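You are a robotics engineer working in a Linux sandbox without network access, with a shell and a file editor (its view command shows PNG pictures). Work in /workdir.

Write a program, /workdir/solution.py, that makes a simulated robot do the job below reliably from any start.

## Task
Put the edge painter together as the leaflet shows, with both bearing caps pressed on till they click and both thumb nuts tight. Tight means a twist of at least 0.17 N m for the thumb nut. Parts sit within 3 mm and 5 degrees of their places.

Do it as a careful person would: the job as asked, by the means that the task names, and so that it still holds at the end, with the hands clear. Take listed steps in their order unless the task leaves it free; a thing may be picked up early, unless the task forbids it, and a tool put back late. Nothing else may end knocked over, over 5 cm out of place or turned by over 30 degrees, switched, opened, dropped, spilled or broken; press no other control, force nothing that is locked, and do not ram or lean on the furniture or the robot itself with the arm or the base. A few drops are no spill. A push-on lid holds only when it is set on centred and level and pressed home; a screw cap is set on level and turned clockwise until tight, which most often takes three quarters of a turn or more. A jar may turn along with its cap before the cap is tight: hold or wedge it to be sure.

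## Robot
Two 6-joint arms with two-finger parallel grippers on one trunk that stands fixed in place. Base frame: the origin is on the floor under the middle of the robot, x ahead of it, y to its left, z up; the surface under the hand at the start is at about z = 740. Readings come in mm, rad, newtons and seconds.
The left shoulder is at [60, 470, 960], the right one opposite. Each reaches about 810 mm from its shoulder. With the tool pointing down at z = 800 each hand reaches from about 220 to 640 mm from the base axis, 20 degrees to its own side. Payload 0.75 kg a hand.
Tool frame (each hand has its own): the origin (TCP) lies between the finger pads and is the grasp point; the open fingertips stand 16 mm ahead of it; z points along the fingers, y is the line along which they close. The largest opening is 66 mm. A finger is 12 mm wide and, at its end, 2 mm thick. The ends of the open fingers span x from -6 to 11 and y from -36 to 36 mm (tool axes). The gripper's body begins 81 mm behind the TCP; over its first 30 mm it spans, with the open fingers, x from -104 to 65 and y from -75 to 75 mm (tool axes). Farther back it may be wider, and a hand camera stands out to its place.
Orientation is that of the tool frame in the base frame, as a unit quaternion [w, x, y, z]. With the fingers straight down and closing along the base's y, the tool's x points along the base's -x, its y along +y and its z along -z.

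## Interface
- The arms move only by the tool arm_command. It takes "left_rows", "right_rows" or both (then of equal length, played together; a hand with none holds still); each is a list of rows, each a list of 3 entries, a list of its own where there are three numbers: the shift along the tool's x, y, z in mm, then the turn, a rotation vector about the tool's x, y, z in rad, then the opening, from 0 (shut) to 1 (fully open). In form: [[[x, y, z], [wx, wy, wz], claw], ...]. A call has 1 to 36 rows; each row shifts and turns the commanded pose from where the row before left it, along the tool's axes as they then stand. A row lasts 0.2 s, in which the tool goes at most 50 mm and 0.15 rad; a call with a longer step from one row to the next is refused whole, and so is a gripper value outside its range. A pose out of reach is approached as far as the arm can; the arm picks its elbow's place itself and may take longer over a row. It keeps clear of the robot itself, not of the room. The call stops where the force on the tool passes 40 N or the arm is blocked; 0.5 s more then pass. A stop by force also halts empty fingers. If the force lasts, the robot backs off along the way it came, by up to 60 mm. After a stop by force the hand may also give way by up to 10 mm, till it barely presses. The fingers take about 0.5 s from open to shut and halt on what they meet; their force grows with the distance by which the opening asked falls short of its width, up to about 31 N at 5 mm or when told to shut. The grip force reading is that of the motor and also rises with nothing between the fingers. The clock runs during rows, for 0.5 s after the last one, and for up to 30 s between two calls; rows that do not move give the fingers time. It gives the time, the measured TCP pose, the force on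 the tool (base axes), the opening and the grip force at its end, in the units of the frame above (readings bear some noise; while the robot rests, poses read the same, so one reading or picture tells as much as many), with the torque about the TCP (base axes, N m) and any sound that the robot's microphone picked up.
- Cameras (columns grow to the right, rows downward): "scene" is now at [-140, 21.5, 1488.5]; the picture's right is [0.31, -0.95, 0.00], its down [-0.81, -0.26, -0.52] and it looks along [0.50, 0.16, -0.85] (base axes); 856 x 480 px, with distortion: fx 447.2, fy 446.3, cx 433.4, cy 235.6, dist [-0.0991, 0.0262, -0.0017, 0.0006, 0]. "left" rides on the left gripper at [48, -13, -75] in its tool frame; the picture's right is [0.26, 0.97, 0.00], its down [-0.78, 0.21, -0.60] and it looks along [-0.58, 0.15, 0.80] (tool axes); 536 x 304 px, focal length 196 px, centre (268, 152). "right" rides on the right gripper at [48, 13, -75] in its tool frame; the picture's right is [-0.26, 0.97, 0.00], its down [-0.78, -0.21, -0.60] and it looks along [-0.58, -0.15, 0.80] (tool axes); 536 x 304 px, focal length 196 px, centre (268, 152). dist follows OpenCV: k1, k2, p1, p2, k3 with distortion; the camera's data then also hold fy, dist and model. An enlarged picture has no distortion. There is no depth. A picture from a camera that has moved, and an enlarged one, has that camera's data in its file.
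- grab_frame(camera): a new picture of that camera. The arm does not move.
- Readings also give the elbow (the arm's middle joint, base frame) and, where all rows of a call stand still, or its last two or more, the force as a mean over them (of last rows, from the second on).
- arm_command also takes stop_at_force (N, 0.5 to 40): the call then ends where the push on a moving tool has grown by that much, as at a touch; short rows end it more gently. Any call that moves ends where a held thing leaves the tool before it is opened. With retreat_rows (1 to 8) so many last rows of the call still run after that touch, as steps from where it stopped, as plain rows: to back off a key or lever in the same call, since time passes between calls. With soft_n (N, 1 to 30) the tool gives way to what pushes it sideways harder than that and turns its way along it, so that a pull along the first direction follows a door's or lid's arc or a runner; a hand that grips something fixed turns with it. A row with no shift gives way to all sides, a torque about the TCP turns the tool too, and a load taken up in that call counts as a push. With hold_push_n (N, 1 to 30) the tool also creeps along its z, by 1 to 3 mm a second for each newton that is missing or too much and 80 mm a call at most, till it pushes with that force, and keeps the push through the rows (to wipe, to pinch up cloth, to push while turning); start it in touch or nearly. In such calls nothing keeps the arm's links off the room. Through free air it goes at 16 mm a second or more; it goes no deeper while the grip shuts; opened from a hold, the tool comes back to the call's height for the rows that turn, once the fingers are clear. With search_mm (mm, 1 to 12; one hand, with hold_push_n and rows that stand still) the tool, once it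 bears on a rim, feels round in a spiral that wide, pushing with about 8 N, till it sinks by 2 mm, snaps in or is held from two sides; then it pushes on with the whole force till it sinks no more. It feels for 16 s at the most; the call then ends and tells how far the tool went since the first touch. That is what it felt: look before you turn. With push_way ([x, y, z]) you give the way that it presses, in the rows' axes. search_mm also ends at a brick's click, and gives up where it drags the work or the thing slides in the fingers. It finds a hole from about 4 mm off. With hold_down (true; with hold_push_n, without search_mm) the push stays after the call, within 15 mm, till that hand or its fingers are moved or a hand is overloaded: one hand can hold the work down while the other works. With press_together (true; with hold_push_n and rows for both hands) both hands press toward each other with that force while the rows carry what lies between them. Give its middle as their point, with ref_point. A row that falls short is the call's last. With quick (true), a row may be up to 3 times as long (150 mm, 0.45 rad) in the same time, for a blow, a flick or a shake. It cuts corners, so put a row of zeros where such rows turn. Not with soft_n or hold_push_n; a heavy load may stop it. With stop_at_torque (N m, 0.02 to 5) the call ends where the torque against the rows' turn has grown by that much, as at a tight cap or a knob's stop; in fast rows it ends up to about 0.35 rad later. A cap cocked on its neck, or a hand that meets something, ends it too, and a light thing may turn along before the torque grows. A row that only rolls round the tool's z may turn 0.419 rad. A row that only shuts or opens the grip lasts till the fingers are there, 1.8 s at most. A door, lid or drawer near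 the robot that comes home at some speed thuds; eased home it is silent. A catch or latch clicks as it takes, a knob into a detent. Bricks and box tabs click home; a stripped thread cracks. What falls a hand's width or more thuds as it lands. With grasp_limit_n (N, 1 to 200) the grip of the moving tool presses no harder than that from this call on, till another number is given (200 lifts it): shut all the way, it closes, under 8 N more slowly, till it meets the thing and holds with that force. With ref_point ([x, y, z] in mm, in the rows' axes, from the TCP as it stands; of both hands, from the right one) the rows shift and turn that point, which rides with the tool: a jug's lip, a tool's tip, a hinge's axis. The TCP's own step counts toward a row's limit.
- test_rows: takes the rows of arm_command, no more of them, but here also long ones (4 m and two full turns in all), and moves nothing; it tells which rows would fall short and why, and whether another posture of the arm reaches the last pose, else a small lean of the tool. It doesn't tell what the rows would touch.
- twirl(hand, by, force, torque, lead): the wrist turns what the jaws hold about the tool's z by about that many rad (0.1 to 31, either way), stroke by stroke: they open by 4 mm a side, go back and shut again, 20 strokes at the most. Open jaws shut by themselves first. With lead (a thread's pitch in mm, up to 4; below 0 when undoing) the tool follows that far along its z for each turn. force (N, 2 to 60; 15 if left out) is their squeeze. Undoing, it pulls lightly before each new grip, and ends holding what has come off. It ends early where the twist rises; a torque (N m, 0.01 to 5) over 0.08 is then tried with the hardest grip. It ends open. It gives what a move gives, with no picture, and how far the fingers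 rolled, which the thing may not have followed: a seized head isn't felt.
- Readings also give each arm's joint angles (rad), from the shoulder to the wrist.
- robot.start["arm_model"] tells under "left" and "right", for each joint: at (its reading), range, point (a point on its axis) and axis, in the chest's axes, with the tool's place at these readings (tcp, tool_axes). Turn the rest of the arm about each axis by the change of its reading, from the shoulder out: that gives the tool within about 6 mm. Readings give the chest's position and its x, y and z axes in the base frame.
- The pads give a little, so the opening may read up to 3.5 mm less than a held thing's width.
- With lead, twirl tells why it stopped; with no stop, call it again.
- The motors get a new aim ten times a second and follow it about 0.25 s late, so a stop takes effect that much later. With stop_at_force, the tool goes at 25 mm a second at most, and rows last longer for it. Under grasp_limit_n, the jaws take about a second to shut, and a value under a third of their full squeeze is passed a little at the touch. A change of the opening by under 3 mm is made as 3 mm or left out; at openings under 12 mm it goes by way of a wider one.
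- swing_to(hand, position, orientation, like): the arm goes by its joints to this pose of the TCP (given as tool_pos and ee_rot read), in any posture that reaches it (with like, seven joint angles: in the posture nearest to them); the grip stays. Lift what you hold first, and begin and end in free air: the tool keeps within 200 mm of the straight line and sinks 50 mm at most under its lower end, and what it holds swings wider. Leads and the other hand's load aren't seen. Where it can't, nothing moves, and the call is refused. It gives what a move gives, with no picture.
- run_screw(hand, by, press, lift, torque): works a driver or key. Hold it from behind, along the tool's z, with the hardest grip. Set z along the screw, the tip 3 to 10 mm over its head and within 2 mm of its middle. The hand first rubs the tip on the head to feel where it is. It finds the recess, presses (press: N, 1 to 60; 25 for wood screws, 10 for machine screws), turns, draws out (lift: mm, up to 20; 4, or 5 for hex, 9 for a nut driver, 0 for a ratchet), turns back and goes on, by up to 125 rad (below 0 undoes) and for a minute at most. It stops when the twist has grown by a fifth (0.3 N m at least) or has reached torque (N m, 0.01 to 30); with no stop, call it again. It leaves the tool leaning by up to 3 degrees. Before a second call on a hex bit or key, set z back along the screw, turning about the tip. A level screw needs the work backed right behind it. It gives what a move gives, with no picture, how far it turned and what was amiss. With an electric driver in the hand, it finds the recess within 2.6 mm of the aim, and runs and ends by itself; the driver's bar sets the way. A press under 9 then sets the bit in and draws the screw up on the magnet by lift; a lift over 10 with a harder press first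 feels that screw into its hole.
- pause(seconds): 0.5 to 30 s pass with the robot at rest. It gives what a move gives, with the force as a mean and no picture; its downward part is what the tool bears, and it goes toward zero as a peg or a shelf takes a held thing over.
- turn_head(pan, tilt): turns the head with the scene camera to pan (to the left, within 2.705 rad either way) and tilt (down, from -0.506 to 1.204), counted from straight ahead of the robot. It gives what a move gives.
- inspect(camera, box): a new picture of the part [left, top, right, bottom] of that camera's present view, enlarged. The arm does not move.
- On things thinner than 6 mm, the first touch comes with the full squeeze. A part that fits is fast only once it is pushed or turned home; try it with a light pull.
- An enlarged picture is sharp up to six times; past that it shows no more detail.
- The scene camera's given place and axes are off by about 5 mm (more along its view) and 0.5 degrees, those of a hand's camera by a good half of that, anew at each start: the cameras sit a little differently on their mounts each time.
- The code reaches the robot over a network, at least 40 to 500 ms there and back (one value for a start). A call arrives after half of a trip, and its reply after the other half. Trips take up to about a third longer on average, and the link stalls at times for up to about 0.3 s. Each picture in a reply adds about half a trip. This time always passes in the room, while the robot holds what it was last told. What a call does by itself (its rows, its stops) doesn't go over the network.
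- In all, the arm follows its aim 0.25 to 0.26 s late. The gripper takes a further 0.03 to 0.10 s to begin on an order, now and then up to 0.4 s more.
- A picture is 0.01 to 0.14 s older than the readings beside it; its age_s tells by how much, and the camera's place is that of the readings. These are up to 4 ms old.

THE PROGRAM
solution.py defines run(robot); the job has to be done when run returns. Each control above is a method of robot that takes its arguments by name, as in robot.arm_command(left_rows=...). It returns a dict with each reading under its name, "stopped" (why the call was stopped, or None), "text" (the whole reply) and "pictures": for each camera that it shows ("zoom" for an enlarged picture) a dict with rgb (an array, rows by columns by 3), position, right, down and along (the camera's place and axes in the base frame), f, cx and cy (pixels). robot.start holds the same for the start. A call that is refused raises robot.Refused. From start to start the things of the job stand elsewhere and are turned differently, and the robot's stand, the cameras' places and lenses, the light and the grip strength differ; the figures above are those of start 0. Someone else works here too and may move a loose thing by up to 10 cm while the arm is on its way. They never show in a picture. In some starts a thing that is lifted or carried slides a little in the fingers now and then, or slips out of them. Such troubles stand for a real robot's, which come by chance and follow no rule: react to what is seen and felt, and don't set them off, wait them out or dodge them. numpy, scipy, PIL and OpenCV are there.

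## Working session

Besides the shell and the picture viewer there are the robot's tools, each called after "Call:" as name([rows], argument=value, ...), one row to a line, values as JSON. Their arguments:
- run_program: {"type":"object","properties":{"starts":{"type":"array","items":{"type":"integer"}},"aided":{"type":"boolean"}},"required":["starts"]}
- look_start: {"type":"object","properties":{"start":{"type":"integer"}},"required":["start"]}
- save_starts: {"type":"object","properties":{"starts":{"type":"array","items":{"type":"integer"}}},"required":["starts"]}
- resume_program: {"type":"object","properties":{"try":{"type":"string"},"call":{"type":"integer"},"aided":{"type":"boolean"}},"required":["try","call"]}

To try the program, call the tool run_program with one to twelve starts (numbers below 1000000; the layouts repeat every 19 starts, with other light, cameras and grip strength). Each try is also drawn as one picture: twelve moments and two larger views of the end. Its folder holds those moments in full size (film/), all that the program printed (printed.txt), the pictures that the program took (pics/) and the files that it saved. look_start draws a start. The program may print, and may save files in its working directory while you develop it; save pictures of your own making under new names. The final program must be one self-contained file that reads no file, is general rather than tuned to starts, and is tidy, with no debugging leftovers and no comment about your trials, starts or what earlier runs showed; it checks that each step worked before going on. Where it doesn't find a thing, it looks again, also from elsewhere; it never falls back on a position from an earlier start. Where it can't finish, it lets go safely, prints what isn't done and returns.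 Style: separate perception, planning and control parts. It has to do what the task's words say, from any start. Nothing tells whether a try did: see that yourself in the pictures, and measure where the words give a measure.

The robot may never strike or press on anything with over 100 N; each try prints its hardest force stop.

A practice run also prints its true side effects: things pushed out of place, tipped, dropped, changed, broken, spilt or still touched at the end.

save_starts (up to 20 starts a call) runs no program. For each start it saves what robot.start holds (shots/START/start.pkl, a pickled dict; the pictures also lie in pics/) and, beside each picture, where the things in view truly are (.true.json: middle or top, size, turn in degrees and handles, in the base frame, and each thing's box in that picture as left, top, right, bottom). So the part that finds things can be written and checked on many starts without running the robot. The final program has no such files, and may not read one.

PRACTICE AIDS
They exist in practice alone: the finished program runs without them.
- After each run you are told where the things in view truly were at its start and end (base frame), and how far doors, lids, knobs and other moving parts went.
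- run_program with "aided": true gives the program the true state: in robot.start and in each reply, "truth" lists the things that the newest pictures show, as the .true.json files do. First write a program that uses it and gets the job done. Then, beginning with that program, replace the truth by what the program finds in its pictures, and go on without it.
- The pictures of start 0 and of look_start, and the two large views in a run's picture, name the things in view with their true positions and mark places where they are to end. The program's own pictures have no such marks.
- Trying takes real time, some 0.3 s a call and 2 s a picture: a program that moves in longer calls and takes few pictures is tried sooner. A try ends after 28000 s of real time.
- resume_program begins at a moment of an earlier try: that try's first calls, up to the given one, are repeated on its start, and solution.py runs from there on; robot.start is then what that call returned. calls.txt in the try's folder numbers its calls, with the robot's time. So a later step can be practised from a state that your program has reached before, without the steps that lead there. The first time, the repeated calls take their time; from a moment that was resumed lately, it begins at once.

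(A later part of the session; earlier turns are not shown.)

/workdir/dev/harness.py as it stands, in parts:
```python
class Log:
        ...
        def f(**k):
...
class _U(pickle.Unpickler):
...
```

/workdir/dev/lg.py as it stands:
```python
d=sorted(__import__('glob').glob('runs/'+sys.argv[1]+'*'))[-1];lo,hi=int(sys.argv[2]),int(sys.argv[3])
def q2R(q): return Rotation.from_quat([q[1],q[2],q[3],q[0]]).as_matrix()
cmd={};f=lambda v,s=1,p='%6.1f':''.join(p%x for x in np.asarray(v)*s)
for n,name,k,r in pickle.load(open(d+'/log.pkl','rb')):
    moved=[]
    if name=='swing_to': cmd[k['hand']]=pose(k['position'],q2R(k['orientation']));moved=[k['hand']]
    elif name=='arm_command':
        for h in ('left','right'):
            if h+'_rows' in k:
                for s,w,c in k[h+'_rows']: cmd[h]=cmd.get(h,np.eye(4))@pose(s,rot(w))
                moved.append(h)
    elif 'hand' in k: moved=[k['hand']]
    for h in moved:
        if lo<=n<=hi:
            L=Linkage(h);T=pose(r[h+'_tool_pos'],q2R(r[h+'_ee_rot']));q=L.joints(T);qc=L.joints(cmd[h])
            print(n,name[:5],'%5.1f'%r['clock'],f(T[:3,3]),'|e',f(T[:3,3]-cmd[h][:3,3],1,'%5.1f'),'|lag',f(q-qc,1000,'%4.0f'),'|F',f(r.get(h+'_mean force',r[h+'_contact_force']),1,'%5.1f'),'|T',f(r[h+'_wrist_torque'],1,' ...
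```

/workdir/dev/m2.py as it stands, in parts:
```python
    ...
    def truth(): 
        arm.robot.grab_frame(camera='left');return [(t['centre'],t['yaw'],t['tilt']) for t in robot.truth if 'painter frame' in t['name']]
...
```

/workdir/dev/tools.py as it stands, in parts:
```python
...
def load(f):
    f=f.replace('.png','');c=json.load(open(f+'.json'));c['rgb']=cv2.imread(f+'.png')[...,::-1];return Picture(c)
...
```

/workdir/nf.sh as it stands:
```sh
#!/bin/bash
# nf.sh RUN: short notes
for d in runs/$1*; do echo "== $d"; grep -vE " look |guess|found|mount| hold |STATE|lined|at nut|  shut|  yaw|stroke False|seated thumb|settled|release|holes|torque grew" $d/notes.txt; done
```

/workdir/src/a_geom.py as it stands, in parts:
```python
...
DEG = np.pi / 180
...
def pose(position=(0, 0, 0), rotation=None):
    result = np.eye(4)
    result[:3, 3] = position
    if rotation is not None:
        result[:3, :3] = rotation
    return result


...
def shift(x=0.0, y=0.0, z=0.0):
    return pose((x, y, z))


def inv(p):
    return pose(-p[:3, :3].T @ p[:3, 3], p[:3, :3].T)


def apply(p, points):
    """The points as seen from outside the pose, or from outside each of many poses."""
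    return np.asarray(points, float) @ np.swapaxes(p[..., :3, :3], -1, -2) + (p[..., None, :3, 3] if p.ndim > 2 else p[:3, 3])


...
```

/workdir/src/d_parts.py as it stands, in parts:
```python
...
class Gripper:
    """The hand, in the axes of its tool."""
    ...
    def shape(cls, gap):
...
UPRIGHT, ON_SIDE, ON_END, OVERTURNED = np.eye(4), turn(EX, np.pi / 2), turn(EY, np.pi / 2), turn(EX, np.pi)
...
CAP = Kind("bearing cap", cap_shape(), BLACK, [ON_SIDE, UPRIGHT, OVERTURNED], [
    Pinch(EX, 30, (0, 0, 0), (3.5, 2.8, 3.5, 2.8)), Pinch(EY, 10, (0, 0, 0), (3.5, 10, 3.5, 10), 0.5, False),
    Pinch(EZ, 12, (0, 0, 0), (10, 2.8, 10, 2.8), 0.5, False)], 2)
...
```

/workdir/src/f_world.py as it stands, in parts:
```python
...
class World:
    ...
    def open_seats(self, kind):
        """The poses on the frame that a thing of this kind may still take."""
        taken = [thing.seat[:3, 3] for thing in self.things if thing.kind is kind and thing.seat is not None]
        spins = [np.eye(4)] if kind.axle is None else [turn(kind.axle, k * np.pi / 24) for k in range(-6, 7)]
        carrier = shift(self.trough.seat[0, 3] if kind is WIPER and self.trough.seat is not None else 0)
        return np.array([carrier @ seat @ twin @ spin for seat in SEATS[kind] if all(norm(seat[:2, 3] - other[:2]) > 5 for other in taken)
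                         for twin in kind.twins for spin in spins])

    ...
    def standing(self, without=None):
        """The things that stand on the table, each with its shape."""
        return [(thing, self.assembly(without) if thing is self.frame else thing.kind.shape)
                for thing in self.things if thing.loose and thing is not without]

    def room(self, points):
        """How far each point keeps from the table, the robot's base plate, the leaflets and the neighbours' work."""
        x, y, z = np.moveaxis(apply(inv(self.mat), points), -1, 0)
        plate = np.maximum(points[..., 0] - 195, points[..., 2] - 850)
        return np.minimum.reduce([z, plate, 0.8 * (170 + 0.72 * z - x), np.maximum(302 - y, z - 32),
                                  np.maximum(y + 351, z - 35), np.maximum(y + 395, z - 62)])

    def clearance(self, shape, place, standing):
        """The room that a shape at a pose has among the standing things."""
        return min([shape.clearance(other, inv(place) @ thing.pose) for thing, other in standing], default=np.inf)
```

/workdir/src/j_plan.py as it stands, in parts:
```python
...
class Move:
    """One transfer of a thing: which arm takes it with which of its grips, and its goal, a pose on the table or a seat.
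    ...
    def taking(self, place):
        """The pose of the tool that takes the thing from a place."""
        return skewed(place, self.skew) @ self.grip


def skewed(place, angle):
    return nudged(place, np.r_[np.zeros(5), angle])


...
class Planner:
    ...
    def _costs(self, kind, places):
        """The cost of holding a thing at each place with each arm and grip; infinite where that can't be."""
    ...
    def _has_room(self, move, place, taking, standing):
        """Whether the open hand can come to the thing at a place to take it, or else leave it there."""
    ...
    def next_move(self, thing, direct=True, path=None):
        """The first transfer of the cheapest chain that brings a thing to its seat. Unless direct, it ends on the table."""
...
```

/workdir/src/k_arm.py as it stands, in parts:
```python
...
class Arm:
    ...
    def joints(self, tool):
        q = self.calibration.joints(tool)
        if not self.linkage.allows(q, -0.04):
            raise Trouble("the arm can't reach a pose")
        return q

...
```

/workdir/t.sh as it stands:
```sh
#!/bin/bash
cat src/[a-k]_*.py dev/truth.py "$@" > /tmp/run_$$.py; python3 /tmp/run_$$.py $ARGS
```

Call:
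run_program(starts=[0,2,3,4], aided=true)

```text
start 0: the program ran to its end; ended at 226 s after 187 calls; force stops 0; side effects: none; picture: runs/026_start0/film.png
truly, at the start (base frame, mm): edge painter frame middle [414.0, 89.0, 772.0], turned -171.0 degrees; paint trough middle [440.0, 307.0, 751.0], turned 124.0 degrees; paint roller middle [354.0, 273.0, 764.0], turned -74.0 degrees; paint wiper middle [287.0, 116.0, 751.0], turned 105.0 degrees; guide deck middle [456.0, -90.0, 748.0], turned -3.0 degrees; bearing cap middle [444.0, -234.0, 745.0], turned 29.0 degrees; bearing cap middle [236.0, 118.0, 745.0], turned -75.0 degrees; thumb nut middle [507.0, -7.0, 747.0], turned -14.0 degrees; thumb nut middle [347.0, -186.0, 747.0], turned -154.0 degrees; roller cradle middle [354.0, 272.0, 754.0], turned -74.0 degrees; oval turn lock middle [395.0, 395.0, 749.0], turned -90.0 degrees; knurled handle nut middle [320.0, 410.0, 748.0], turned -90.0 degrees; knurled handle nut middle [265.0, 410.0, 748.0], turned -90.0 degrees; case lid middle [390.0, -350.0, 767.0], turned 0.0 degrees; name card frame middle [480.0, 400.0, 744.0], turned -90.0 degrees; rivet cap middle [320.0, 471.0, 745.0], turned -90.0 degrees
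truly, at the end (base frame, mm): edge painter frame middle [414.0, 89.0, 772.0], turned -171.0 degrees; paint trough middle [414.0, 90.0, 763.0], turned -172.0 degrees; paint roller middle [415.0, 90.0, 779.0], turned -171.0 degrees; paint wiper middle [388.0, 86.0, 775.0], turned 9.0 degrees; guide deck middle [456.0, -90.0, 748.0], turned -3.0 degrees; bearing cap middle [444.0, -234.0, 745.0], turned 29.0 degrees; bearing cap middle [236.0, 118.0, 745.0], turned -75.0 degrees; thumb nut middle [507.0, -7.0, 747.0], turned -14.0 degrees; thumb nut middle [347.0, -186.0, 747.0], turned -154.0 degrees; rivet cap middle [320.0, 471.0, 745.0], turned -90.0 degrees; knurled handle nut middle [320.0, 410.0, 748.0], turned -90.0 degrees; strap keeper middle [385.0, 475.0, 744.0], turned -90.0 degrees; rivet cap middle [320.0, 523.0, 745.0], turned -90.0 degrees; long divider middle [336.0, -590.0, 762.0], turned -90.0 degrees; short divider middle [304.0, -590.0, 762.0], turned -90.0 degrees; rivet cap middle [265.0, 471.0, 745.0], turned -90.0 degrees
Trying again: there is no way to move the bearing cap
Trying again: there is no way to move the bearing cap
Trying again: there is no way to move the bearing cap
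Trying again: there is no way to move the bearing cap
Trying again: there is no way to move the bearing cap
Trying again: there is no way to move the bearing cap
Trying again: there is no way to move the bearing cap
Trying again: there is no way to move the bearing cap
Giving up: there is no way to move the bearing cap
Not done: bearing cap, bearing cap, deck, thumb nut, thumb nut
calls 187 clock 224 real 142

start 2: the program ran to its end; ended at 297 s after 224 calls; force stops 0; side effects: none; picture: runs/026_start2/film.png
truly, at the start (base frame, mm): edge painter frame middle [452.0, 70.0, 772.0], turned -166.0 degrees; paint trough middle [615.0, 10.0, 751.0], turned 76.0 degrees; paint roller middle [481.0, 184.0, 764.0], turned -108.0 degrees; paint wiper middle [388.0, -25.0, 751.0], turned 41.0 degrees; guide deck middle [538.0, -220.0, 748.0], turned 74.0 degrees; bearing cap middle [648.0, 116.0, 745.0], turned -170.0 degrees; bearing cap middle [495.0, -51.0, 745.0], turned 68.0 degrees; thumb nut middle [428.0, -109.0, 747.0], turned -104.0 degrees; thumb nut middle [445.0, -182.0, 747.0], turned -18.0 degrees; roller cradle middle [481.0, 183.0, 754.0], turned -108.0 degrees; knurled handle nut middle [365.0, 360.0, 748.0], turned -90.0 degrees; knurled handle nut middle [420.0, 360.0, 748.0], turned -90.0 degrees
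truly, at the end (base frame, mm): edge painter frame middle [423.0, 78.0, 772.0], turned -164.0 degrees; paint trough middle [422.0, 78.0, 763.0], turned 16.0 degrees; paint roller middle [423.0, 78.0, 779.0], turned -163.0 degrees; paint wiper middle [447.0, 86.0, 775.0], turned 16.0 degrees; guide deck middle [538.0, -220.0, 748.0], turned 74.0 degrees; bearing cap middle [648.0, 116.0, 745.0], turned -170.0 degrees; bearing cap middle [495.0, -51.0, 745.0], turned 68.0 degrees; thumb nut middle [428.0, -109.0, 747.0], turned -104.0 degrees; thumb nut middle [445.0, -182.0, 747.0], turned -18.0 degrees; rivet cap middle [365.0, 473.0, 745.0], turned -90.0 degrees; rivet cap middle [365.0, 421.0, 745.0], turned -90.0 degrees; rivet cap middle [365.0, 525.0, 745.0], turned -90.0 degrees; rivet cap middle [420.0, 473.0, 745.0], turned -90.0 degrees; rivet cap middle [420.0, 421.0, 745.0], turned -90.0 degrees; rivet cap middle [420.0, 525.0, 745.0], turned -90.0 degrees; knurled handle nut middle [365.0, 360.0, 748.0], turned -90.0 degrees
Trying again: the arm can't reach a pose
Trying again: there is no way to move the bearing cap
Trying again: there is no way to move the bearing cap
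Trying again: there is no way to move the bearing cap
Trying again: there is no way to move the bearing cap
Trying again: there is no way to move the bearing cap
Trying again: there is no way to move the bearing cap
Trying again: there is no way to move the bearing cap
Trying again: there is no way to move the bearing cap
Giving up: there is no way to move the bearing cap
Not done: bearing cap, bearing cap, deck, thumb nut, thumb nut
calls 224 clock 294 real 171

start 3: the program ran to its end; ended at 948 s after 686 calls; force stops 0; side effects: none; picture: runs/026_start3/film.png
truly, at the start (base frame, mm): edge painter frame middle [418.0, 94.0, 772.0], turned -165.0 degrees; paint trough middle [498.0, 235.0, 751.0], turned 116.0 degrees; paint roller middle [284.0, 235.0, 764.0], turned -89.0 degrees; paint wiper middle [269.0, -97.0, 751.0], turned -131.0 degrees; guide deck middle [432.0, -176.0, 748.0], turned 70.0 degrees; bearing cap middle [287.0, 91.0, 745.0], turned 80.0 degrees; bearing cap middle [342.0, -210.0, 745.0], turned 84.0 degrees; thumb nut middle [456.0, -53.0, 747.0], turned -125.0 degrees; thumb nut middle [323.0, -73.0, 747.0], turned -2.0 degrees; roller cradle middle [284.0, 235.0, 754.0], turned -89.0 degrees; case lid middle [390.0, -350.0, 767.0], turned 0.0 degrees; oval turn lock middle [395.0, 395.0, 749.0], turned -90.0 degrees; knurled handle nut middle [320.0, 410.0, 748.0], turned -90.0 degrees; edge painter leaflet middle [682.0, 53.0, 873.0], turned -100.0 degrees; knurled handle nut middle [265.0, 410.0, 748.0], turned -90.0 degrees; name card frame middle [480.0, 400.0, 744.0], turned -90.0 degrees
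truly, at the end (base frame, mm): edge painter frame middle [424.0, 86.0, 772.0], turned -168.0 degrees; paint trough middle [424.0, 87.0, 763.0], turned 13.0 degrees; paint roller middle [424.0, 87.0, 779.0], turned -168.0 degrees; guide deck middle [425.0, 86.0, 798.0], turned 11.0 degrees; bearing cap middle [429.0, 63.0, 792.0], turned -168.0 degrees; bearing cap middle [420.0, 109.0, 792.0], turned 11.0 degrees; thumb nut middle [369.0, 46.0, 800.0], turned -147.0 degrees; thumb nut middle [479.0, 126.0, 800.0], turned -8.0 degrees; rivet cap middle [320.0, 471.0, 745.0], turned -90.0 degrees; knurled handle nut middle [320.0, 410.0, 748.0], turned -90.0 degrees; strap keeper middle [385.0, 475.0, 744.0], turned -90.0 degrees; rivet cap middle [320.0, 523.0, 745.0], turned -90.0 degrees; long divider middle [336.0, -590.0, 762.0], turned -90.0 degrees; short divider middle [304.0, -590.0, 762.0], turned -90.0 degrees; rivet cap middle [265.0, 471.0, 745.0], turned -90.0 degrees; knurled handle nut middle [265.0, 410.0, 748.0], turned -90.0 degrees
The edge painter is put together.
calls 686 clock 948 real 542

start 4: the program ran to its end; ended at 321 s after 233 calls; force stops 0; side effects: none; picture: runs/026_start4/film.png
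truly, at the start (base frame, mm): edge painter frame middle [360.0, -153.0, 772.0], turned 175.0 degrees; paint trough middle [458.0, -35.0, 751.0], turned -133.0 degrees; paint roller middle [294.0, 78.0, 764.0], turned -66.0 degrees; paint wiper middle [335.0, -252.0, 751.0], turned -17.0 degrees; guide deck middle [514.0, -294.0, 748.0], turned 85.0 degrees; bearing cap middle [224.0, -65.0, 745.0], turned -116.0 degrees; bearing cap middle [411.0, 59.0, 745.0], turned 17.0 degrees; thumb nut middle [526.0, -165.0, 747.0], turned 116.0 degrees; thumb nut middle [485.0, 61.0, 747.0], turned 37.0 degrees; roller cradle middle [294.0, 77.0, 754.0], turned -66.0 degrees; oval turn lock middle [395.0, 245.0, 749.0], turned -90.0 degrees; case lid middle [390.0, -500.0, 767.0], turned 0.0 degrees; knurled handle nut middle [320.0, 260.0, 748.0], turned -90.0 degrees; knurled handle nut middle [265.0, 260.0, 748.0], turned -90.0 degrees; name card frame middle [480.0, 250.0, 744.0], turned -90.0 degrees; edge painter leaflet middle [703.0, -95.0, 873.0], turned -98.0 degrees
truly, at the end (base frame, mm): edge painter frame middle [360.0, -153.0, 772.0], turned 175.0 degrees; paint trough middle [359.0, -153.0, 763.0], turned -5.0 degrees; paint roller middle [360.0, -153.0, 779.0], turned -5.0 degrees; paint wiper middle [333.0, -151.0, 775.0], turned -5.0 degrees; guide deck middle [514.0, -294.0, 748.0], turned 85.0 degrees; bearing cap middle [224.0, -65.0, 745.0], turned -116.0 degrees; bearing cap middle [357.0, -176.0, 792.0], turned -5.0 degrees; thumb nut middle [526.0, -165.0, 747.0], turned 116.0 degrees; thumb nut middle [485.0, 61.0, 747.0], turned 37.0 degrees; case lid middle [390.0, -500.0, 767.0], turned 0.0 degrees; rivet cap middle [320.0, 425.0,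 745.0], turned -90.0 degrees; strap keeper middle [385.0, 405.0, 744.0], turned -90.0 degrees; rivet cap middle [265.0, 425.0, 745.0], turned -90.0 degrees; rivet cap middle [320.0, 373.0, 745.0], turned -90.0 degrees; rivet cap middle [265.0, 373.0, 745.0], turned -90.0 degrees; rolled handle middle [250.0, 620.0, 765.0], turned -90.0 degrees
Trying again: there is no way to move the bearing cap
Trying again: there is no way to move the bearing cap
Trying again: there is no way to move the bearing cap
Trying again: there is no way to move the bearing cap
Trying again: there is no way to move the bearing cap
Trying again: there is no way to move the bearing cap
Trying again: there is no way to move the bearing cap
Trying again: there is no way to move the bearing cap
Giving up: there is no way to move the bearing cap
Not done: bearing cap, deck, thumb nut, thumb nut
calls 233 clock 317 real 181
```

```bash
cd /workdir; ls runs | tail -4; grep -E "TROUBLE|EXTRA|Error|final yaw" runs/026*/notes.txt | grep -v "torque grew" | cut -c1-200
```

```text
026_start0
026_start2
026_start3
026_start4
runs/026_start0/notes.txt:168 TROUBLE there is no way to move the bearing cap
runs/026_start0/notes.txt:175 TROUBLE there is no way to move the bearing cap
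runs/026_start0/notes.txt:177 TROUBLE there is no way to move the bearing cap
runs/026_start0/notes.txt:179 TROUBLE there is no way to move the bearing cap
runs/026_start0/notes.txt:181 TROUBLE there is no way to move the bearing cap
runs/026_start0/notes.txt:183 TROUBLE there is no way to move the bearing cap
runs/026_start0/notes.txt:185 TROUBLE there is no way to move the bearing cap
runs/026_start0/notes.txt:187 TROUBLE there is no way to move the bearing cap
runs/026_start2/notes.txt:83 TROUBLE the arm can't reach a pose
runs/026_start2/notes.txt:205 TROUBLE there is no way to move the bearing cap
runs/026_start2/notes.txt:212 TROUBLE there is no way to move the bearing cap
runs/026_start2/notes.txt:214 TROUBLE there is no way to move the bearing cap
runs/026_start2/notes.txt:216 TROUBLE there is no way to move the bearing cap
runs/026_start2/notes.txt:218 TROUBLE there is no way to move the bearing cap
runs/026_start2/notes.txt:220 TROUBLE there is no way to move the bearing cap
runs/026_start2/notes.txt:222 TROUBLE there is no way to move the bearing cap
runs/026_start2/notes.txt:224 TROUBLE there is no way to move the bearing cap
runs/026_start3/notes.txt:269 EXTRA arm_command None {'heard': 'snap'}
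runs/026_start3/notes.txt:360 EXTRA arm_command None {'heard': 'snap'}
runs/026_start3/notes.txt:537   final yaw ([419.0, 92.0], -162.0, [21.0])
runs/026_start3/notes.txt:682   final yaw ([424.0, 86.0], -168.0, [21.0, 160.0])
runs/026_start4/notes.txt:203 EXTRA arm_command None {'heard': 'snap'}
runs/026_start4/notes.txt:215 TROUBLE there is no way to move the bearing cap
runs/026_start4/notes.txt:221 TROUBLE there is no way to move the bearing cap
runs/026_start4/notes.txt:223 TROUBLE there is no way to move the bearing cap
runs/026_start4/notes.txt:225 TROUBLE there is no way to move the bearing cap
runs/026_start4/notes.txt:227 TROUBLE there is no way to move the bearing cap
runs/026_start4/notes.txt:229 TROUBLE there is no way to move the bearing cap
runs/026_start4/notes.txt:231 TROUBLE there is no way to move the bearing cap
runs/026_start4/notes.txt:233 TROUBLE there is no way to move the bearing cap
```

```bash
cd /workdir && ./nf.sh 026_start0 | cut -c1-150; ./nf.sh 026_start2 | cut -c1-150| grep -v "no way"; ./nf.sh 026_start4 | tail -24 | grep -v "no way"; ./nf.sh 026_start3 | cut -c1-150; grep -h "  shut" runs/026*/notes.txt | awk '{print $4}' | sort -n | uniq -c | tr '\n' ' '
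```

```text
== runs/026_start0
5 mat [392.8   77.25] 0.65
61 MOVE trough left w56 lean 0>0 skew 0 [434. 315.] -> [412.  97.] seat
83 lowered trough [-1.9 0.0 -4.4 | -0.1 0.2 -0.2]
86 lowered trough [-1.2 0.2 0.3 | 0.3 0.3 -0.0]
91 seated trough [-0.2 0.2 0.5 | -0.5 -0.3 0.4] 0.81 442
95 MOVE wiper left w17 lean 0>0 skew 0 [284. 122.] -> [386.  93.] seat
121 lowered wiper [-0.7 0.1 -5.5 | 0.8 0.5 0.1]
123 lowered wiper [-1.0 0.1 -0.8 | 1.0 0.7 0.1]
128 seated wiper [0.1 0.2 -0.2 | -0.1 -0.3 0.5] 0.85 202
132 MOVE roller left w24 lean 0>0 skew 0 [349. 279.] -> [412.  97.] seat
153 lowered roller [-0.4 0.9 -4.1 | -0.6 1.1 -0.2]
156 lowered roller [-0.3 0.6 1.6 | 0.1 0.5 -0.4]
161 seated roller [-0.3 0.1 1.3 | 1.5 -4.9 1.2] 0.73 262
168 rest bearing cap 0.79 [ 0.  1. -0.]
168 TROUBLE there is no way to move the bearing cap
175 TROUBLE there is no way to move the bearing cap
177 TROUBLE there is no way to move the bearing cap
179 TROUBLE there is no way to move the bearing cap
181 TROUBLE there is no way to move the bearing cap
183 TROUBLE there is no way to move the bearing cap
185 TROUBLE there is no way to move the bearing cap
187 TROUBLE there is no way to move the bearing cap
== runs/026_start2
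5 mat [492.46  22.57] 0.70
58 MOVE frame left w57 lean 7>7 skew 0 [449.  72.] -> [404.  72.] 
76 dragged [16.4 8.2 -0.2 | 0.1 -0.4 1.5]
80 MOVE trough left w56 lean 45>45 skew -16 [613.  14.] -> [376. 232.] 
83 sought trough [27.1 -4.2 -0.1 | 0.0 0.3 12.8] 0.55 598
83 TROUBLE the arm can't reach a pose
90 survey misses trough 0.46 266
90 MOVE trough left w56 lean 22>22 skew 0 [524.  21.] -> [420.  81.] seat
112 lowered trough [-1.2 -0.8 -3.9 | 0.3 0.3 -0.2]
115 lowered trough [0.1 -0.4 0.4 | -0.1 0.1 -0.2]
120 seated trough [-0.1 0.2 0.2 | -0.4 -0.1 -0.4] 0.82 408
124 MOVE wiper left w17 lean 7>7 skew 0 [385. -23.] -> [445.  88.] seat
151 lowered wiper [-0.4 0.9 -1.2 | 0.0 -0.0 -0.1]
152 rubbed [0.3 0.7 -1.1 | 0.2 -0.1 0.1]
153 rubbed [-0.6 0.5 -5.6 | -0.1 0.4 0.2]
155 lowered wiper [-0.8 0.5 -0.8 | -0.1 0.5 0.4]
160 seated wiper [-0.1 0.7 -0.0 | 0.1 -0.4 0.7] 0.85 262
164 MOVE roller left w24 lean 0>0 skew 0 [478. 186.] -> [420.  81.] seat
188 lowered roller [0.6 0.6 -3.5 | -0.1 -0.8 -0.1]
192 lowered roller [1.0 -0.3 0.9 | -0.0 -0.2 -0.2]
197 seated roller [0.1 -0.4 -0.8 | -0.2 0.3 0.1] 0.79 216
205 rest bearing cap 0.81 [ 0.  1. -0.]
120 lowered wiper [-0.5 -0.3 -3.4 | -0.2 -0.2 -0.3]
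123 lowered wiper [-0.2 -0.5 -0.3 | 0.0 0.3 0.2]
128 seated wiper [0.2 0.8 0.3 | -0.0 0.1 0.7] 0.85 210
132 MOVE roller right w24 lean 7>0 skew 0 [292.  77.] -> [ 359. -154.] seat
154 lowered roller [-0.5 -0.7 -3.1 | 0.0 -0.6 -0.3]
158 lowered roller [0.2 0.2 1.3 | 0.2 0.2 -0.3]
163 seated roller [-0.1 -0.6 1.1 | 1.0 3.4 -0.1] 0.74 264
170 rest bearing cap 0.79 [-0.  1. -0.]
175 MOVE bearing cap right w30 lean 52>36 skew 0 [409.  59.] -> [ 357. -178.] seat
180 sought bearing cap [0.2 -0.5 -0.3 | 0.0 0.1 -0.3] 0.56 276
200 lowered bearing cap [-0.5 -0.5 -2.7 | -0.0 0.2 -0.2]
202 lowered bearing cap [0.1 -0.5 -1.0 | -0.1 0.2 -0.1]
203 EXTRA arm_command None {'heard': 'snap'}
203 pressed 18 -1.81 snap
208 seated bearing cap [0.0 -0.2 0.7 | -0.2 -0.4 -0.1] 0.79 276
215 rest bearing cap 0.74 [ 0.  1. -0.]
== runs/026_start3
5 mat [388.84  70.69] 0.64
62 MOVE trough left w56 lean 0>0 skew 0 [491. 237.] -> [412.  96.] seat
84 lowered trough [-0.3 0.7 -3.1 | 0.2 0.5 0.1]
87 lowered trough [0.3 -0.2 0.3 | 0.2 0.2 0.0]
92 seated trough [0.4 -0.0 0.1 | 0.1 -0.7 0.1] 0.79 428
96 MOVE wiper left w29 lean 14>14 skew 0 [264. -97.] -> [438. 103.] seat
119 lowered wiper [0.3 0.6 -1.1 | 0.5 0.2 -0.1]
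120 rubbed [-0.4 1.4 -6.1 | 0.8 0.5 0.1]
122 lowered wiper [-0.7 1.1 0.4 | 1.0 0.6 0.1]
127 seated wiper [-0.4 1.5 0.3 | 1.9 1.1 0.5] 0.85 168
131 MOVE roller left w24 lean 0>0 skew 0 [277. 235.] -> [411.  95.] seat
153 lowered roller [-0.2 1.0 -3.4 | 0.3 -0.5 0.0]
157 lowered roller [0.1 0.6 1.1 | 0.1 0.1 -0.1]
162 seated roller [-0.4 -0.3 -1.7 | -1.0 -3.9 0.6] 0.77 230
170 rest bearing cap 0.81 [-0.  1. -0.]
173 MOVE bearing cap right w30 lean 0>0 skew 0 [ 338. -209.] -> [ 335. -140.] 
199 put down [0.7 -0.6 -0.1 | 0.1 0.0 -0.1]
199 MOVE bearing cap left w30 lean 37>52 skew 0 [ 336. -140.] -> [413. 221.] 
238 put down [-3.0 -9.4 0.0 | -0.1 -0.1 -3.9]
238 MOVE bearing cap left w30 lean 0>0 skew 0 [410. 211.] -> [405. 118.] seat
266 lowered bearing cap [-0.6 -0.5 -4.8 | 0.6 0.3 -0.4]
268 lowered bearing cap [-0.5 -1.0 -1.3 | 0.6 0.3 -0.7]
269 EXTRA arm_command None {'heard': 'snap'}
269 pressed 18 -0.90 snap
274 seated bearing cap [0.0 -0.0 0.1 | -0.1 -0.1 -0.8] 0.83 276
282 rest bearing cap 0.76 [-0.  1. -0.]
285 MOVE bearing cap left w30 lean 0>0 skew 0 [280.  91.] -> [413. 221.] 
310 put down [-0.1 -0.9 -0.1 | 0.0 -0.1 -0.2]
310 MOVE bearing cap left w30 lean 52>37 skew 0 [413. 220.] -> [373. 221.] 
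335 put down [0.2 -0.5 -0.1 | -0.0 0.1 -0.5]
335 MOVE bearing cap left w30 lean 0>0 skew 0 [373. 220.] -> [417.  72.] seat
357 lowered bearing cap [-0.6 -0.6 -2.9 | 0.4 0.2 -0.1]
359 lowered bearing cap [-0.3 -1.3 -1.6 | 0.4 0.2 -0.1]
360 EXTRA arm_command None {'heard': 'snap'}
360 pressed 18 -1.11 snap
365 seated bearing cap [0.1 -0.0 0.3 | 0.5 0.1 -0.3] 0.83 276
369 MOVE deck right w34 lean 30>30 skew 0 [ 427. -176.] -> [411.  96.] seat
394 lowered deck [-0.4 -0.7 -6.2 | -0.1 0.5 -0.1]
397 lowered deck [0.5 0.4 0.7 | -0.1 0.1 -0.4]
402 seated deck [-0.3 0.2 0.4 | 0.2 0.1 -0.1] 0.80 718
406 MOVE thumb nut right w22 lean 14>14 skew 0 [450. -52.] -> [360.  52.] seat
430 lowered thumb nut [-0.8 -0.5 -6.0 | -0.3 0.7 0.5]
432 lowered thumb nut [-0.6 -0.2 -0.6 | -0.3 0.7 0.5]
516 stroke True 1.42 -0.02 20.10
526 stroke True 2.45 0.04 20.50
534 firmed True 2.40 -0.02 20.50
537   final yaw ([419.0, 92.0], -162.0, [21.0])
541 MOVE thumb nut left w22 lean 14>13 skew 0 [318. -73.] -> [464. 139.] seat
565 lowered thumb nut [-0.6 1.3 -4.9 | 0.8 0.4 0.1]
567 lowered thumb nut [-0.4 1.4 -0.1 | 0.8 0.4 0.1]
660 stroke True 1.41 -0.04 20.10
670 stroke True 2.42 -0.02 20.10
679 firmed True 2.36 0.00 20.50
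682   final yaw ([424.0, 86.0], -168.0, [21.0, 160.0])
      1 30.30       1 31.10       1 31.50       1 32.40       3 32.50       2 32.60       3 32.70       5 32.80       3 32.90      11 33.00       3 33.10       1 33.20       4 33.30       4 33.50 
```

```bash
cd /workdir && cat > o.sh <<'E'
#!/bin/bash
# offline with harness: o.sh dev/tX.py ; load_state(tag,n) gives the job
cat src/[a-z]_*.py dev/truth.py dev/harness.py dev/off.py "$@" > /tmp/run_$$.py; python3 /tmp/run_$$.py $ARGS
E
chmod +x o.sh; cat > dev/off.py <<'E'
import glob
class _L: n=0;truth=None
LOG=_L()
def load_state(tag,n=None):
    d=sorted(glob.glob('runs/'+tag+'*'))[-1]
    if n is None: n=max(int(f.split('_')[-1][:-4]) for f in glob.glob(d+'/state_*'))
    return _U(open(f'{d}/state_{n}.pkl','rb')).load()
def describe(m):
    th=m.thing;t=m.taking(th.pose);g=m.goal@m.grip;q=m.arm.calibration.joints(t);q2=m.arm.calibration.joints(g)
    return '%s%d %d>%d q%.2f>%.2f%s'%(m.arm.hand[0],m.width,np.degrees(np.arccos(min(1,-t[2,2]))),np.degrees(np.arccos(min(1,-g[2,2]))),q[2],q2[2],('!' if m.seat is not None else '')+(' skew%d'%(m.skew/DEG) if m.skew else ''))
E
cat > dev/t23.py <<'E'
for tag in ('026_start0','026_start2','026_start4'):
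    job=load_state(tag);w=job.world;P=job.planner
    cap=[c for c in w.caps if not c.done][0]
    print(tag,cap.pose[:3,3],cap.pose[:3,0],cap.pose[:3,2],'mat',w.mat[:3,3])
    for a in P.arms: print('  ',a.hand,a.calibration.state[:6]/DEG,a.calibration.state[12:15])
    places=[skewed(cap.pose,s) for s in P.SKEWS]
    tools=np.asarray(places)[:,None]@CAP.grips
    lean=np.arccos((-tools[...,2,2]).clip(-1,1))
    ok=(lean<P.STEEPEST)&(np.abs(tools[...,2,1])<0.2);print('  lean ok',ok.sum(1))
    ok2=ok.copy();ok2[ok]=w.room(apply(tools[ok],P.PROBES)).min(1)>4;print('  room ok',ok2.sum(1))
    c=P._costs(CAP,places);print('  reach ok',np.isfinite(c).sum(2).T)
    st=w.standing(cap)
    for k,arm,g in zip(*np.nonzero(np.isfinite(c))):
        m=Move(cap,P.arms[arm],g,cap.pose,None,P.SKEWS[k]);hand=Gripper.shape(m.wide);t=m.taking(cap.pose)
        print('     ',k,arm,g,m.width,'lean %.0f cost %.1f'%(lean[k,g]/DEG,c[k,arm,g]),P._has_room(m,cap.pose,True,st),['%.1f'%w.room(apply(t@shift(z=-b),hand.skin)).min() for b in (0,20,45)],'%.1f'%w.clearance(hand,t,st),'%.1f'%hand.clearance(CAP.shape,inv(t)@cap.pose))
E
./o.sh dev/t23.py 2>&1 | head -90
```

```text
026_start0 [ 445.53 -225.29  744.94] [-0.87 -0.49  0.  ] [ 0.49 -0.87  0.  ] mat [392.8   77.25 740.  ]
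   left [-0.67 -0.26  0.59  0.24 -2.11  1.47] [-11.64   3.71   0.08]
   right [-0.17 -0.6   0.01  3.06 -0.17  2.87] [ 4.99  1.24 -1.52]
  lean ok [60 60 60 60 60]
  room ok [34 34 34 35 33]
  reach ok [[ 0  0  0  0  0]
 [34 27 26 34 25]]
      0 1 18 30 lean 22 cost 1.0 True ['2.2', '11.3', '16.1'] 12.4 7.1
      0 1 20 30 lean 15 cost 0.5 True ['2.2', '16.0', '21.6'] 16.2 7.0
      0 1 21 30 lean 15 cost 0.5 True ['2.2', '14.1', '19.9'] 35.7 7.0
      0 1 22 30 lean 7 cost 0.1 True ['2.2', '20.7', '26.2'] 42.3 7.0
      0 1 23 30 lean 7 cost 0.1 True ['2.2', '18.1', '26.3'] 37.7 7.0
      0 1 24 30 lean 0 cost 0.0 True ['2.2', '22.2', '31.9'] 40.7 7.1
      0 1 25 30 lean 0 cost 0.0 True ['2.2', '22.2', '30.8'] 39.2 7.1
      0 1 26 30 lean 8 cost 0.1 True ['2.2', '22.0', '38.9'] 37.9 7.0
      0 1 27 30 lean 8 cost 0.1 True ['2.2', '22.0', '36.9'] 34.1 7.0
      0 1 28 30 lean 15 cost 0.5 True ['2.2', '21.5', '45.6'] 35.3 7.0
      0 1 29 30 lean 15 cost 0.5 True ['2.2', '21.5', '44.5'] 31.4 7.0
      0 1 30 30 lean 23 cost 1.0 True ['2.2', '20.7', '43.7'] 31.0 7.1
      0 1 31 30 lean 23 cost 1.0 True ['2.2', '20.7', '43.8'] 29.2 7.1
      0 1 32 30 lean 30 cost 1.9 True ['2.2', '19.5', '41.1'] 13.4 7.2
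      0 1 33 30 lean 30 cost 1.9 True ['2.2', '19.5', '41.2'] 26.0 7.2
      0 1 34 30 lean 38 cost 2.9 False ['2.4', '18.3', '38.1'] -0.7 7.3
      0 1 35 30 lean 38 cost 2.9 True ['2.5', '18.3', '38.1'] 21.4 7.3
      0 1 37 30 lean 45 cost 4.2 True ['2.2', '16.4', '34.0'] 10.5 7.3
      0 1 39 30 lean 53 cost 5.7 False ['2.2', '14.4', '29.6'] -0.4 7.3
      0 1 254 12 lean 38 cost 6.2 True ['2.2', '18.1', '24.3'] 26.4 5.9
      0 1 256 12 lean 30 cost 3.9 True ['2.2', '19.5', '29.5'] 28.2 5.9
      0 1 258 12 lean 23 cost 2.8 True ['2.2', '20.7', '28.9'] 18.6 6.1
      0 1 259 12 lean 23 cost 1.6 True ['2.2', '11.8', '17.7'] 18.6 5.9
      0 1 260 12 lean 15 cost 2.1 True ['2.2', '21.0', '27.9'] 30.6 6.0
      0 1 261 12 lean 15 cost 1.0 True ['2.2', '20.3', '26.6'] 12.2 6.0
      0 1 262 12 lean 8 cost 1.6 True ['2.2', '20.3', '27.1'] 31.6 6.2
      0 1 263 12 lean 8 cost 0.6 True ['2.2', '19.4', '26.4'] 25.1 5.9
      0 1 264 12 lean 0 cost 1.3 True ['2.2', '18.7', '25.5'] 31.6 6.1
      0 1 265 12 lean 0 cost 0.5 True ['2.2', '17.8', '25.0'] 12.3 6.1
      0 1 266 12 lean 7 cost 1.1 True ['2.2', '16.9', '24.0'] 31.6 5.9
      0 1 267 12 lean 7 cost 0.6 True ['2.2', '16.5', '23.5'] 25.1 6.2
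      0 1 268 12 lean 15 cost 1.7 True ['2.2', '14.1', '22.5'] 30.3 6.0
      0 1 269 12 lean 15 cost 1.5 True ['2.2', '14.3', '22.1'] 27.7 6.0
      0 1 271 12 lean 22 cost 3.3 True ['2.2', '12.4', '19.8'] 33.3 6.1
      1 1 18 30 lean 22 cost 1.0 True ['2.2', '10.0', '15.9'] 16.5 6.3
      1 1 20 30 lean 15 cost 0.5 True ['2.2', '14.3', '18.9'] 13.5 6.4
      1 1 21 30 lean 15 cost 0.5 True ['2.2', '12.6', '19.9'] 28.6 6.4
      1 1 22 30 lean 7 cost 0.1 True ['2.2', '18.1', '24.4'] 43.6 6.5
      1 1 23 30 lean 7 cost 0.1 True ['2.2', '16.9', '23.6'] 30.7 6.5
      1 1 24 30 lean 0 cost 0.0 True ['2.2', '22.2', '29.7'] 40.7 6.6
      1 1 25 30 lean 0 cost 0.0 True ['2.2', '20.5', '28.0'] 32.2 6.6
      1 1 26 30 lean 8 cost 0.1 True ['2.2', '22.0', '35.3'] 37.9 6.5
      1 1 27 30 lean 8 cost 0.1 True ['2.2', '22.0', '34.8'] 31.6 6.5
      1 1 28 30 lean 15 cost 0.5 True ['2.2', '21.5', '42.6'] 34.3 6.4
      1 1 29 30 lean 15 cost 0.5 True ['2.2', '21.5', '40.8'] 29.5 6.4
      1 1 30 30 lean 23 cost 1.0 True ['2.2', '20.7', '43.7'] 31.2 6.3
      1 1 31 30 lean 23 cost 1.0 True ['2.2', '20.7', '43.8'] 27.6 6.3
      1 1 32 30 lean 30 cost 1.9 True ['2.2', '19.5', '41.1'] 13.2 6.2
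      1 1 33 30 lean 30 cost 1.9 True ['2.2', '19.5', '41.2'] 21.7 6.2
      1 1 34 30 lean 38 cost 2.9 False ['2.4', '18.3', '38.1'] -0.4 6.4
      1 1 35 30 lean 38 cost 2.9 True ['2.5', '18.3', '38.2'] 13.0 6.4
      1 1 37 30 lean 45 cost 4.2 True ['2.2', '16.4', '34.0'] 10.1 6.3
      1 1 39 30 lean 53 cost 5.8 False ['2.2', '14.4', '29.6'] -0.1 6.2
      1 1 261 12 lean 15 cost 1.0 True ['2.2', '21.5', '30.2'] 46.8 5.7
      1 1 263 12 lean 8 cost 0.6 True ['2.2', '20.0', '27.5'] 12.2 5.6
      1 1 265 12 lean 0 cost 0.5 True ['2.2', '17.8', '25.3'] 12.3 5.8
      1 1 266 12 lean 7 cost 1.9 True ['2.2', '16.9', '24.5'] 25.8 5.6
      1 1 267 12 lean 7 cost 0.6 True ['2.2', '16.5', '24.3'] 14.5 5.6
      1 1 268 12 lean 15 cost 2.5 True ['2.2', '14.1', '22.1'] 25.8 5.7
      1 1 269 12 lean 15 cost 1.6 True ['2.2', '14.3', '22.0'] 23.8 5.7
      1 1 271 12 lean 22 cost 3.7 True ['2.2', '11.3', '19.7'] 27.1 6.1
      2 1 18 30 lean 22 cost 1.0 True ['2.1', '7.7', '12.5'] 21.4 6.3
      2 1 20 30 lean 15 cost 0.5 True ['2.2', '10.3', '17.1'] 51.8 6.4
      2 1 21 30 lean 15 cost 0.5 True ['2.2', '9.5', '16.9'] 21.3 6.4
      2 1 22 30 lean 7 cost 0.1 True ['2.2', '13.7', '20.2'] 47.0 6.5
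      2 1 23 30 lean 7 cost 0.1 True ['2.2', '12.1', '21.8'] 22.3 6.5
      2 1 24 30 lean 0 cost 0.0 True ['2.2', '17.8', '25.1'] 41.9 6.6
      2 1 25 30 lean 0 cost 0.0 True ['2.2', '16.6', '24.3'] 23.2 6.6
      2 1 26 30 lean 8 cost 0.1 True ['2.2', '21.6', '29.3'] 37.9 6.5
      2 1 27 30 lean 8 cost 0.1 True ['2.2', '21.0', '29.4'] 22.4 6.5
      2 1 28 30 lean 15 cost 0.5 True ['2.2', '21.5', '34.5'] 34.2 6.4
      2 1 29 30 lean 15 cost 0.5 True ['2.2', '21.5', '34.2'] 19.0 6.4
      2 1 30 30 lean 23 cost 1.0 True ['2.2', '20.7', '40.4'] 29.7 6.3
      2 1 31 30 lean 23 cost 1.0 True ['2.2', '20.7', '39.8'] 14.3 6.3
      2 1 32 30 lean 30 cost 1.9 True ['2.2', '19.5', '41.2'] 15.8 6.2
      2 1 33 30 lean 30 cost 1.9 True ['2.2', '19.5', '41.2'] 13.7 6.2
      2 1 34 30 lean 38 cost 3.0 True ['2.4', '18.3', '38.1'] 6.5 6.4
      2 1 35 30 lean 38 cost 3.0 True ['2.5', '18.3', '38.2'] 23.1 6.4
      2 1 37 30 lean 45 cost 4.4 True ['2.2', '16.4', '34.0'] 10.6 6.3
      2 1 39 30 lean 53 cost 6.0 False ['2.2', '14.4', '29.6'] -0.5 6.2
      2 1 261 12 lean 15 cost 1.0 True ['2.2', '21.5', '33.7'] 43.0 5.7
      2 1 263 12 lean 8 cost 0.6 True ['2.2', '22.0', '30.4'] 47.0 5.6
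      2 1 265 12 lean 0 cost 0.5 True ['2.2', '18.6', '26.0'] 45.0 5.8
```

```bash
cd /workdir && cat > dev/t23.py <<'E'
for tag in ('026_start0','026_start2','026_start4'):
    job=load_state(tag);w=job.world;P=job.planner
    cap=[c for c in w.caps if not c.done][0]
    print(tag,cap.pose[:3,3],cap.pose[:3,0],cap.pose[:3,2],'frame',w.frame.pose[:3,3])
    seats=w.open_seats(CAP);places=list(w.frame.pose@seats)
    c=P._costs(CAP,places)+CAP.misfits;print('  seat holds',np.isfinite(c).sum(2).T.tolist())
    st=w.standing(cap);n=0
    for k,arm,g in zip(*np.nonzero(np.isfinite(c))):
        m=Move(cap,P.arms[arm],g,places[k],seats[k]);hand=Gripper.shape(m.parting);t=places[k]@m.grip
        ok=P._has_room(m,places[k],False,st);n+=ok
        if not ok and g==24: print('     ',k,arm,g,'%.1f'%w.clearance(hand,t,st),'%.1f'%hand.clearance(CAP.shape,inv(t)@places[k]))
    print('  with room',n)
    places=[skewed(cap.pose,s) for s in P.SKEWS];c=P._costs(CAP,places);print('  take holds',np.isfinite(c).sum(2).T.tolist())
    print('  with room',sum(P._has_room(Move(cap,P.arms[arm],g,cap.pose,None,P.SKEWS[k]),cap.pose,True,st) for k,arm,g in zip(*np.nonzero(np.isfinite(c)))))
    p0=cap.pose
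    for flip in (UPRIGHT,OVERTURNED):
        cap.pose=p0@flip;t0=time.time()
        try: print('  ',describe(P.next_move(cap)),time.time()-t0)
        except Trouble as e: print('  ',e,time.time()-t0)
E
./o.sh dev/t23.py 2>&1 | head -90; grep -E "holes|rest" runs/026_start[024]/notes.txt
```

```text
026_start0 [ 445.53 -225.29  744.94] [-0.87 -0.49  0.  ] [ 0.49 -0.87  0.  ] frame [412.2   97.18 739.37]
  seat holds [[23, 23, 20, 20], [6, 6, 10, 10]]
  with room 118
  take holds [[0, 0, 0, 0, 0], [34, 27, 26, 34, 25]]
  with room 138
   there is no way to move the bearing cap 0.1466526985168457
   r30 45>44 q1.47>1.13! 0.1006019115447998
026_start2 [492.51 -48.04 744.96] [-0.36 -0.93  0.  ] [ 0.93 -0.36  0.  ] frame [419.82  80.92 739.21]
  seat holds [[20, 20, 16, 16], [6, 6, 9, 9]]
  with room 102
  take holds [[6, 6, 4, 0, 5], [7, 18, 24, 24, 23]]
  with room 77
   there is no way to move the bearing cap 0.09323906898498535
   r30 15>14 q0.78>1.20 0.14148330688476562
026_start4 [223.4  -66.28 744.95] [0.43 0.9  0.  ] [-0.9   0.43  0.  ] frame [ 359.28 -153.99  739.6 ]
  seat holds [[8, 8], [28, 28]]
  with room 72
  take holds [[1, 0, 0, 1, 0], [3, 5, 8, 9, 7]]
  with room 7
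   there is no way to move the bearing cap 0.08872485160827637
   r30 30>30 q1.70>2.17 0.21965837478637695
runs/026_start0/notes.txt:168 rest bearing cap 0.79 [ 0.  1. -0.]
runs/026_start0/notes.txt:168 holes [ 7.64  9.57 28.17 28.23] 0.66 0.34
runs/026_start2/notes.txt:205 rest bearing cap 0.81 [ 0.  1. -0.]
runs/026_start2/notes.txt:205 holes [11.54 11.93 27.23 26.52] 0.62 0.45
runs/026_start4/notes.txt:170 rest bearing cap 0.79 [-0.  1. -0.]
runs/026_start4/notes.txt:170 holes [18.94 18.2  18.74 18.86] 0.58 1.01
runs/026_start4/notes.txt:175 holes [ 6.04  6.13 15.93 15.71] 0.56 0.39
runs/026_start4/notes.txt:215 rest bearing cap 0.74 [ 0.  1. -0.]
runs/026_start4/notes.txt:215 holes [ 8.06  8.23 13.97 14.71] 0.57 0.59
```

```bash
cd /workdir && awk '$1>=199 && $1<=240' runs/026_start3/notes.txt | cut -c1-150; ARGS="026_start3 222 238" ./t.sh dev/lg.py; ls runs/026_start3/L2[0-3]*
```

```text
199 look right [0.1 -0.1 0.2 | -0.0 -0.0 -0.0] sup 0.73 n 2282 fr73 cr82 de80 nu81 ca80 ca77 0.9s
199 put down [0.7 -0.6 -0.1 | 0.1 0.0 -0.1]
199 MOVE bearing cap left w30 lean 37>52 skew 0 [ 336. -140.] -> [413. 221.] 
204 look left [-0.2 -0.2 -0.1 | 0.1 -0.1 -0.0] sup 0.83 n 901 de82 nu82 ca81 0.8s
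207 look left [-0.0 -0.1 -0.1 | 0.1 0.0 -0.0] sup 0.82 n 743 de83 nu84 ca75 0.7s
207 lined up 0 0.82 5.53
209 settled [-0.5 -0.3 -0.5 | 0.1 -0.1 -0.3]
210   shut 28.90 33.50
212 look left [0.3 -0.2 0.1 | -0.0 -0.0 0.0] sup 0.84 n 461 de76 nu84 0.8s
212 hold bearing cap [0.9 0.0 1.6 | 0.9 16.2 0.7] 0.78 168
218 look left [-0.1 0.5 0.4 | 0.3 -0.3 0.2] sup 0.58 n 1892 fr71 cr81 ca77 2.2s
218 hold bearing cap [-0.6 0.2 1.4 | -0.3 0.1 -0.1] 0.86 164
231 lined up 11 1.33 14.59
233 release [7.7 -1.0 14.7 | 1.2 2.6 0.3]
238 look left [0.2 0.2 0.2 | 0.1 -0.0 0.0] sup 0.59 n 2037 fr72 cr81 nu61 ca78 ca76 2.1s
238 put down [-3.0 -9.4 0.0 | -0.1 -0.1 -3.9]
238 MOVE bearing cap left w30 lean 0>0 skew 0 [410. 211.] -> [405. 118.] seat
222 arm_c 314.7  440.5 229.9 772.8 |e   1.8  1.8  8.6 |lag   -5 -17   4   1  13  42 |F  -9.0  5.3 20.0 |T   1.82 -1.07  0.87 |g 28.9 
223 arm_c 315.7  440.2 229.9 772.5 |e   2.1  1.5  9.8 |lag   -6 -17   4   7  15  44 |F  -8.0  5.0 21.1 |T   1.74 -1.06  0.81 |g 28.9 
224 arm_c 316.8  440.1 229.8 772.3 |e   2.3  2.0 10.5 |lag   -5 -23   6  -1  12  49 |F -12.2  5.8 21.8 |T   1.82 -1.08  1.07 |g 28.9 
225 arm_c 317.8  440.8 229.6 772.9 |e   3.0  0.6 10.4 |lag   -3 -24   6   1   6  51 |F  -9.0  3.8 22.3 |T   1.90 -1.14  0.77 |g 28.9 
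226 arm_c 318.9  440.8 229.6 773.1 |e   2.8  0.5 10.7 |lag   -1 -27   6  -4   4  52 |F -10.7  4.6 21.0 |T   1.85 -1.12  0.91 |g 28.9 
227 arm_c 319.9  440.3 230.1 772.4 |e   2.8  1.9 11.6 |lag   -6 -21   3   6  18  55 |F -15.4  5.6 23.2 |T   1.96 -1.11  1.36 |g 28.9 
228 arm_c 320.9  440.4 230.0 772.3 |e   2.7  2.5 11.4 |lag   -6 -22   3  -0  17  60 |F -14.7  6.6 23.5 |T   1.96 -1.08  1.32 |g 28.9 
229 arm_c 322.0  440.2 230.2 772.7 |e   2.4  1.5 10.4 |lag   -2 -24   2  -8  11  61 |F -13.1  5.7 22.6 |T   1.97 -1.15  1.23 |g 28.9 
230 arm_c 323.0  440.7 230.0 772.6 |e   2.9  2.8 11.7 |lag   -7 -22   1  -0  19  67 |F -15.2  6.5 23.8 |T   2.07 -1.09  1.45 |g 28.9 
231 arm_c 324.0  440.7 229.9 773.7 |e   2.6  1.4 11.4 |lag   -2 -23  -1  -5  16  67 |F -14.2  6.2 25.1 |T   2.12 -1.18  1.29 |g 28.9 
232 arm_c 324.9  440.9 229.6 774.1 |e  -1.4  0.8  1.1 |lag   -1   1   0   0  11  20 |F  -7.7  2.3  9.1 |T   0.65 -0.30  0.35 |g 28.9 
233 arm_c 326.7  441.8 229.6 773.9 |e   9.0 -1.1 21.6 |lag   -2 -42  -9   3  17  33 |F  -7.3  4.1 27.9 |T   2.25 -1.57  0.44 |g 28.9 
234 arm_c 328.8  441.5 229.5 774.9 |e   8.7 -1.2 22.6 |lag   -1 -43  -9   5  20  38 |F  -2.0  0.1  0.8 |T   0.02 -0.10  0.09 |g 44.1 
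235 arm_c 329.6  441.5 229.7 774.7 |e  -2.2 -0.6 -0.5 |lag    2   1   4   1   4   8 |F  -0.2 -0.3  6.5 |T   0.41 -0.33 -0.08 |g 44.1 
236 arm_c 331.0  462.7 252.1 780.9 |e  -3.1 -2.4 -4.3 |lag    6   5   7  -2  -7   1 |F  -4.5 -0.1  0.8 |T  -0.01 -0.06  0.04 |g 44.1 
runs/026_start3/L204.jpg
runs/026_start3/L207.jpg
runs/026_start3/L212.jpg
runs/026_start3/L218.jpg
runs/026_start3/L238.jpg
```

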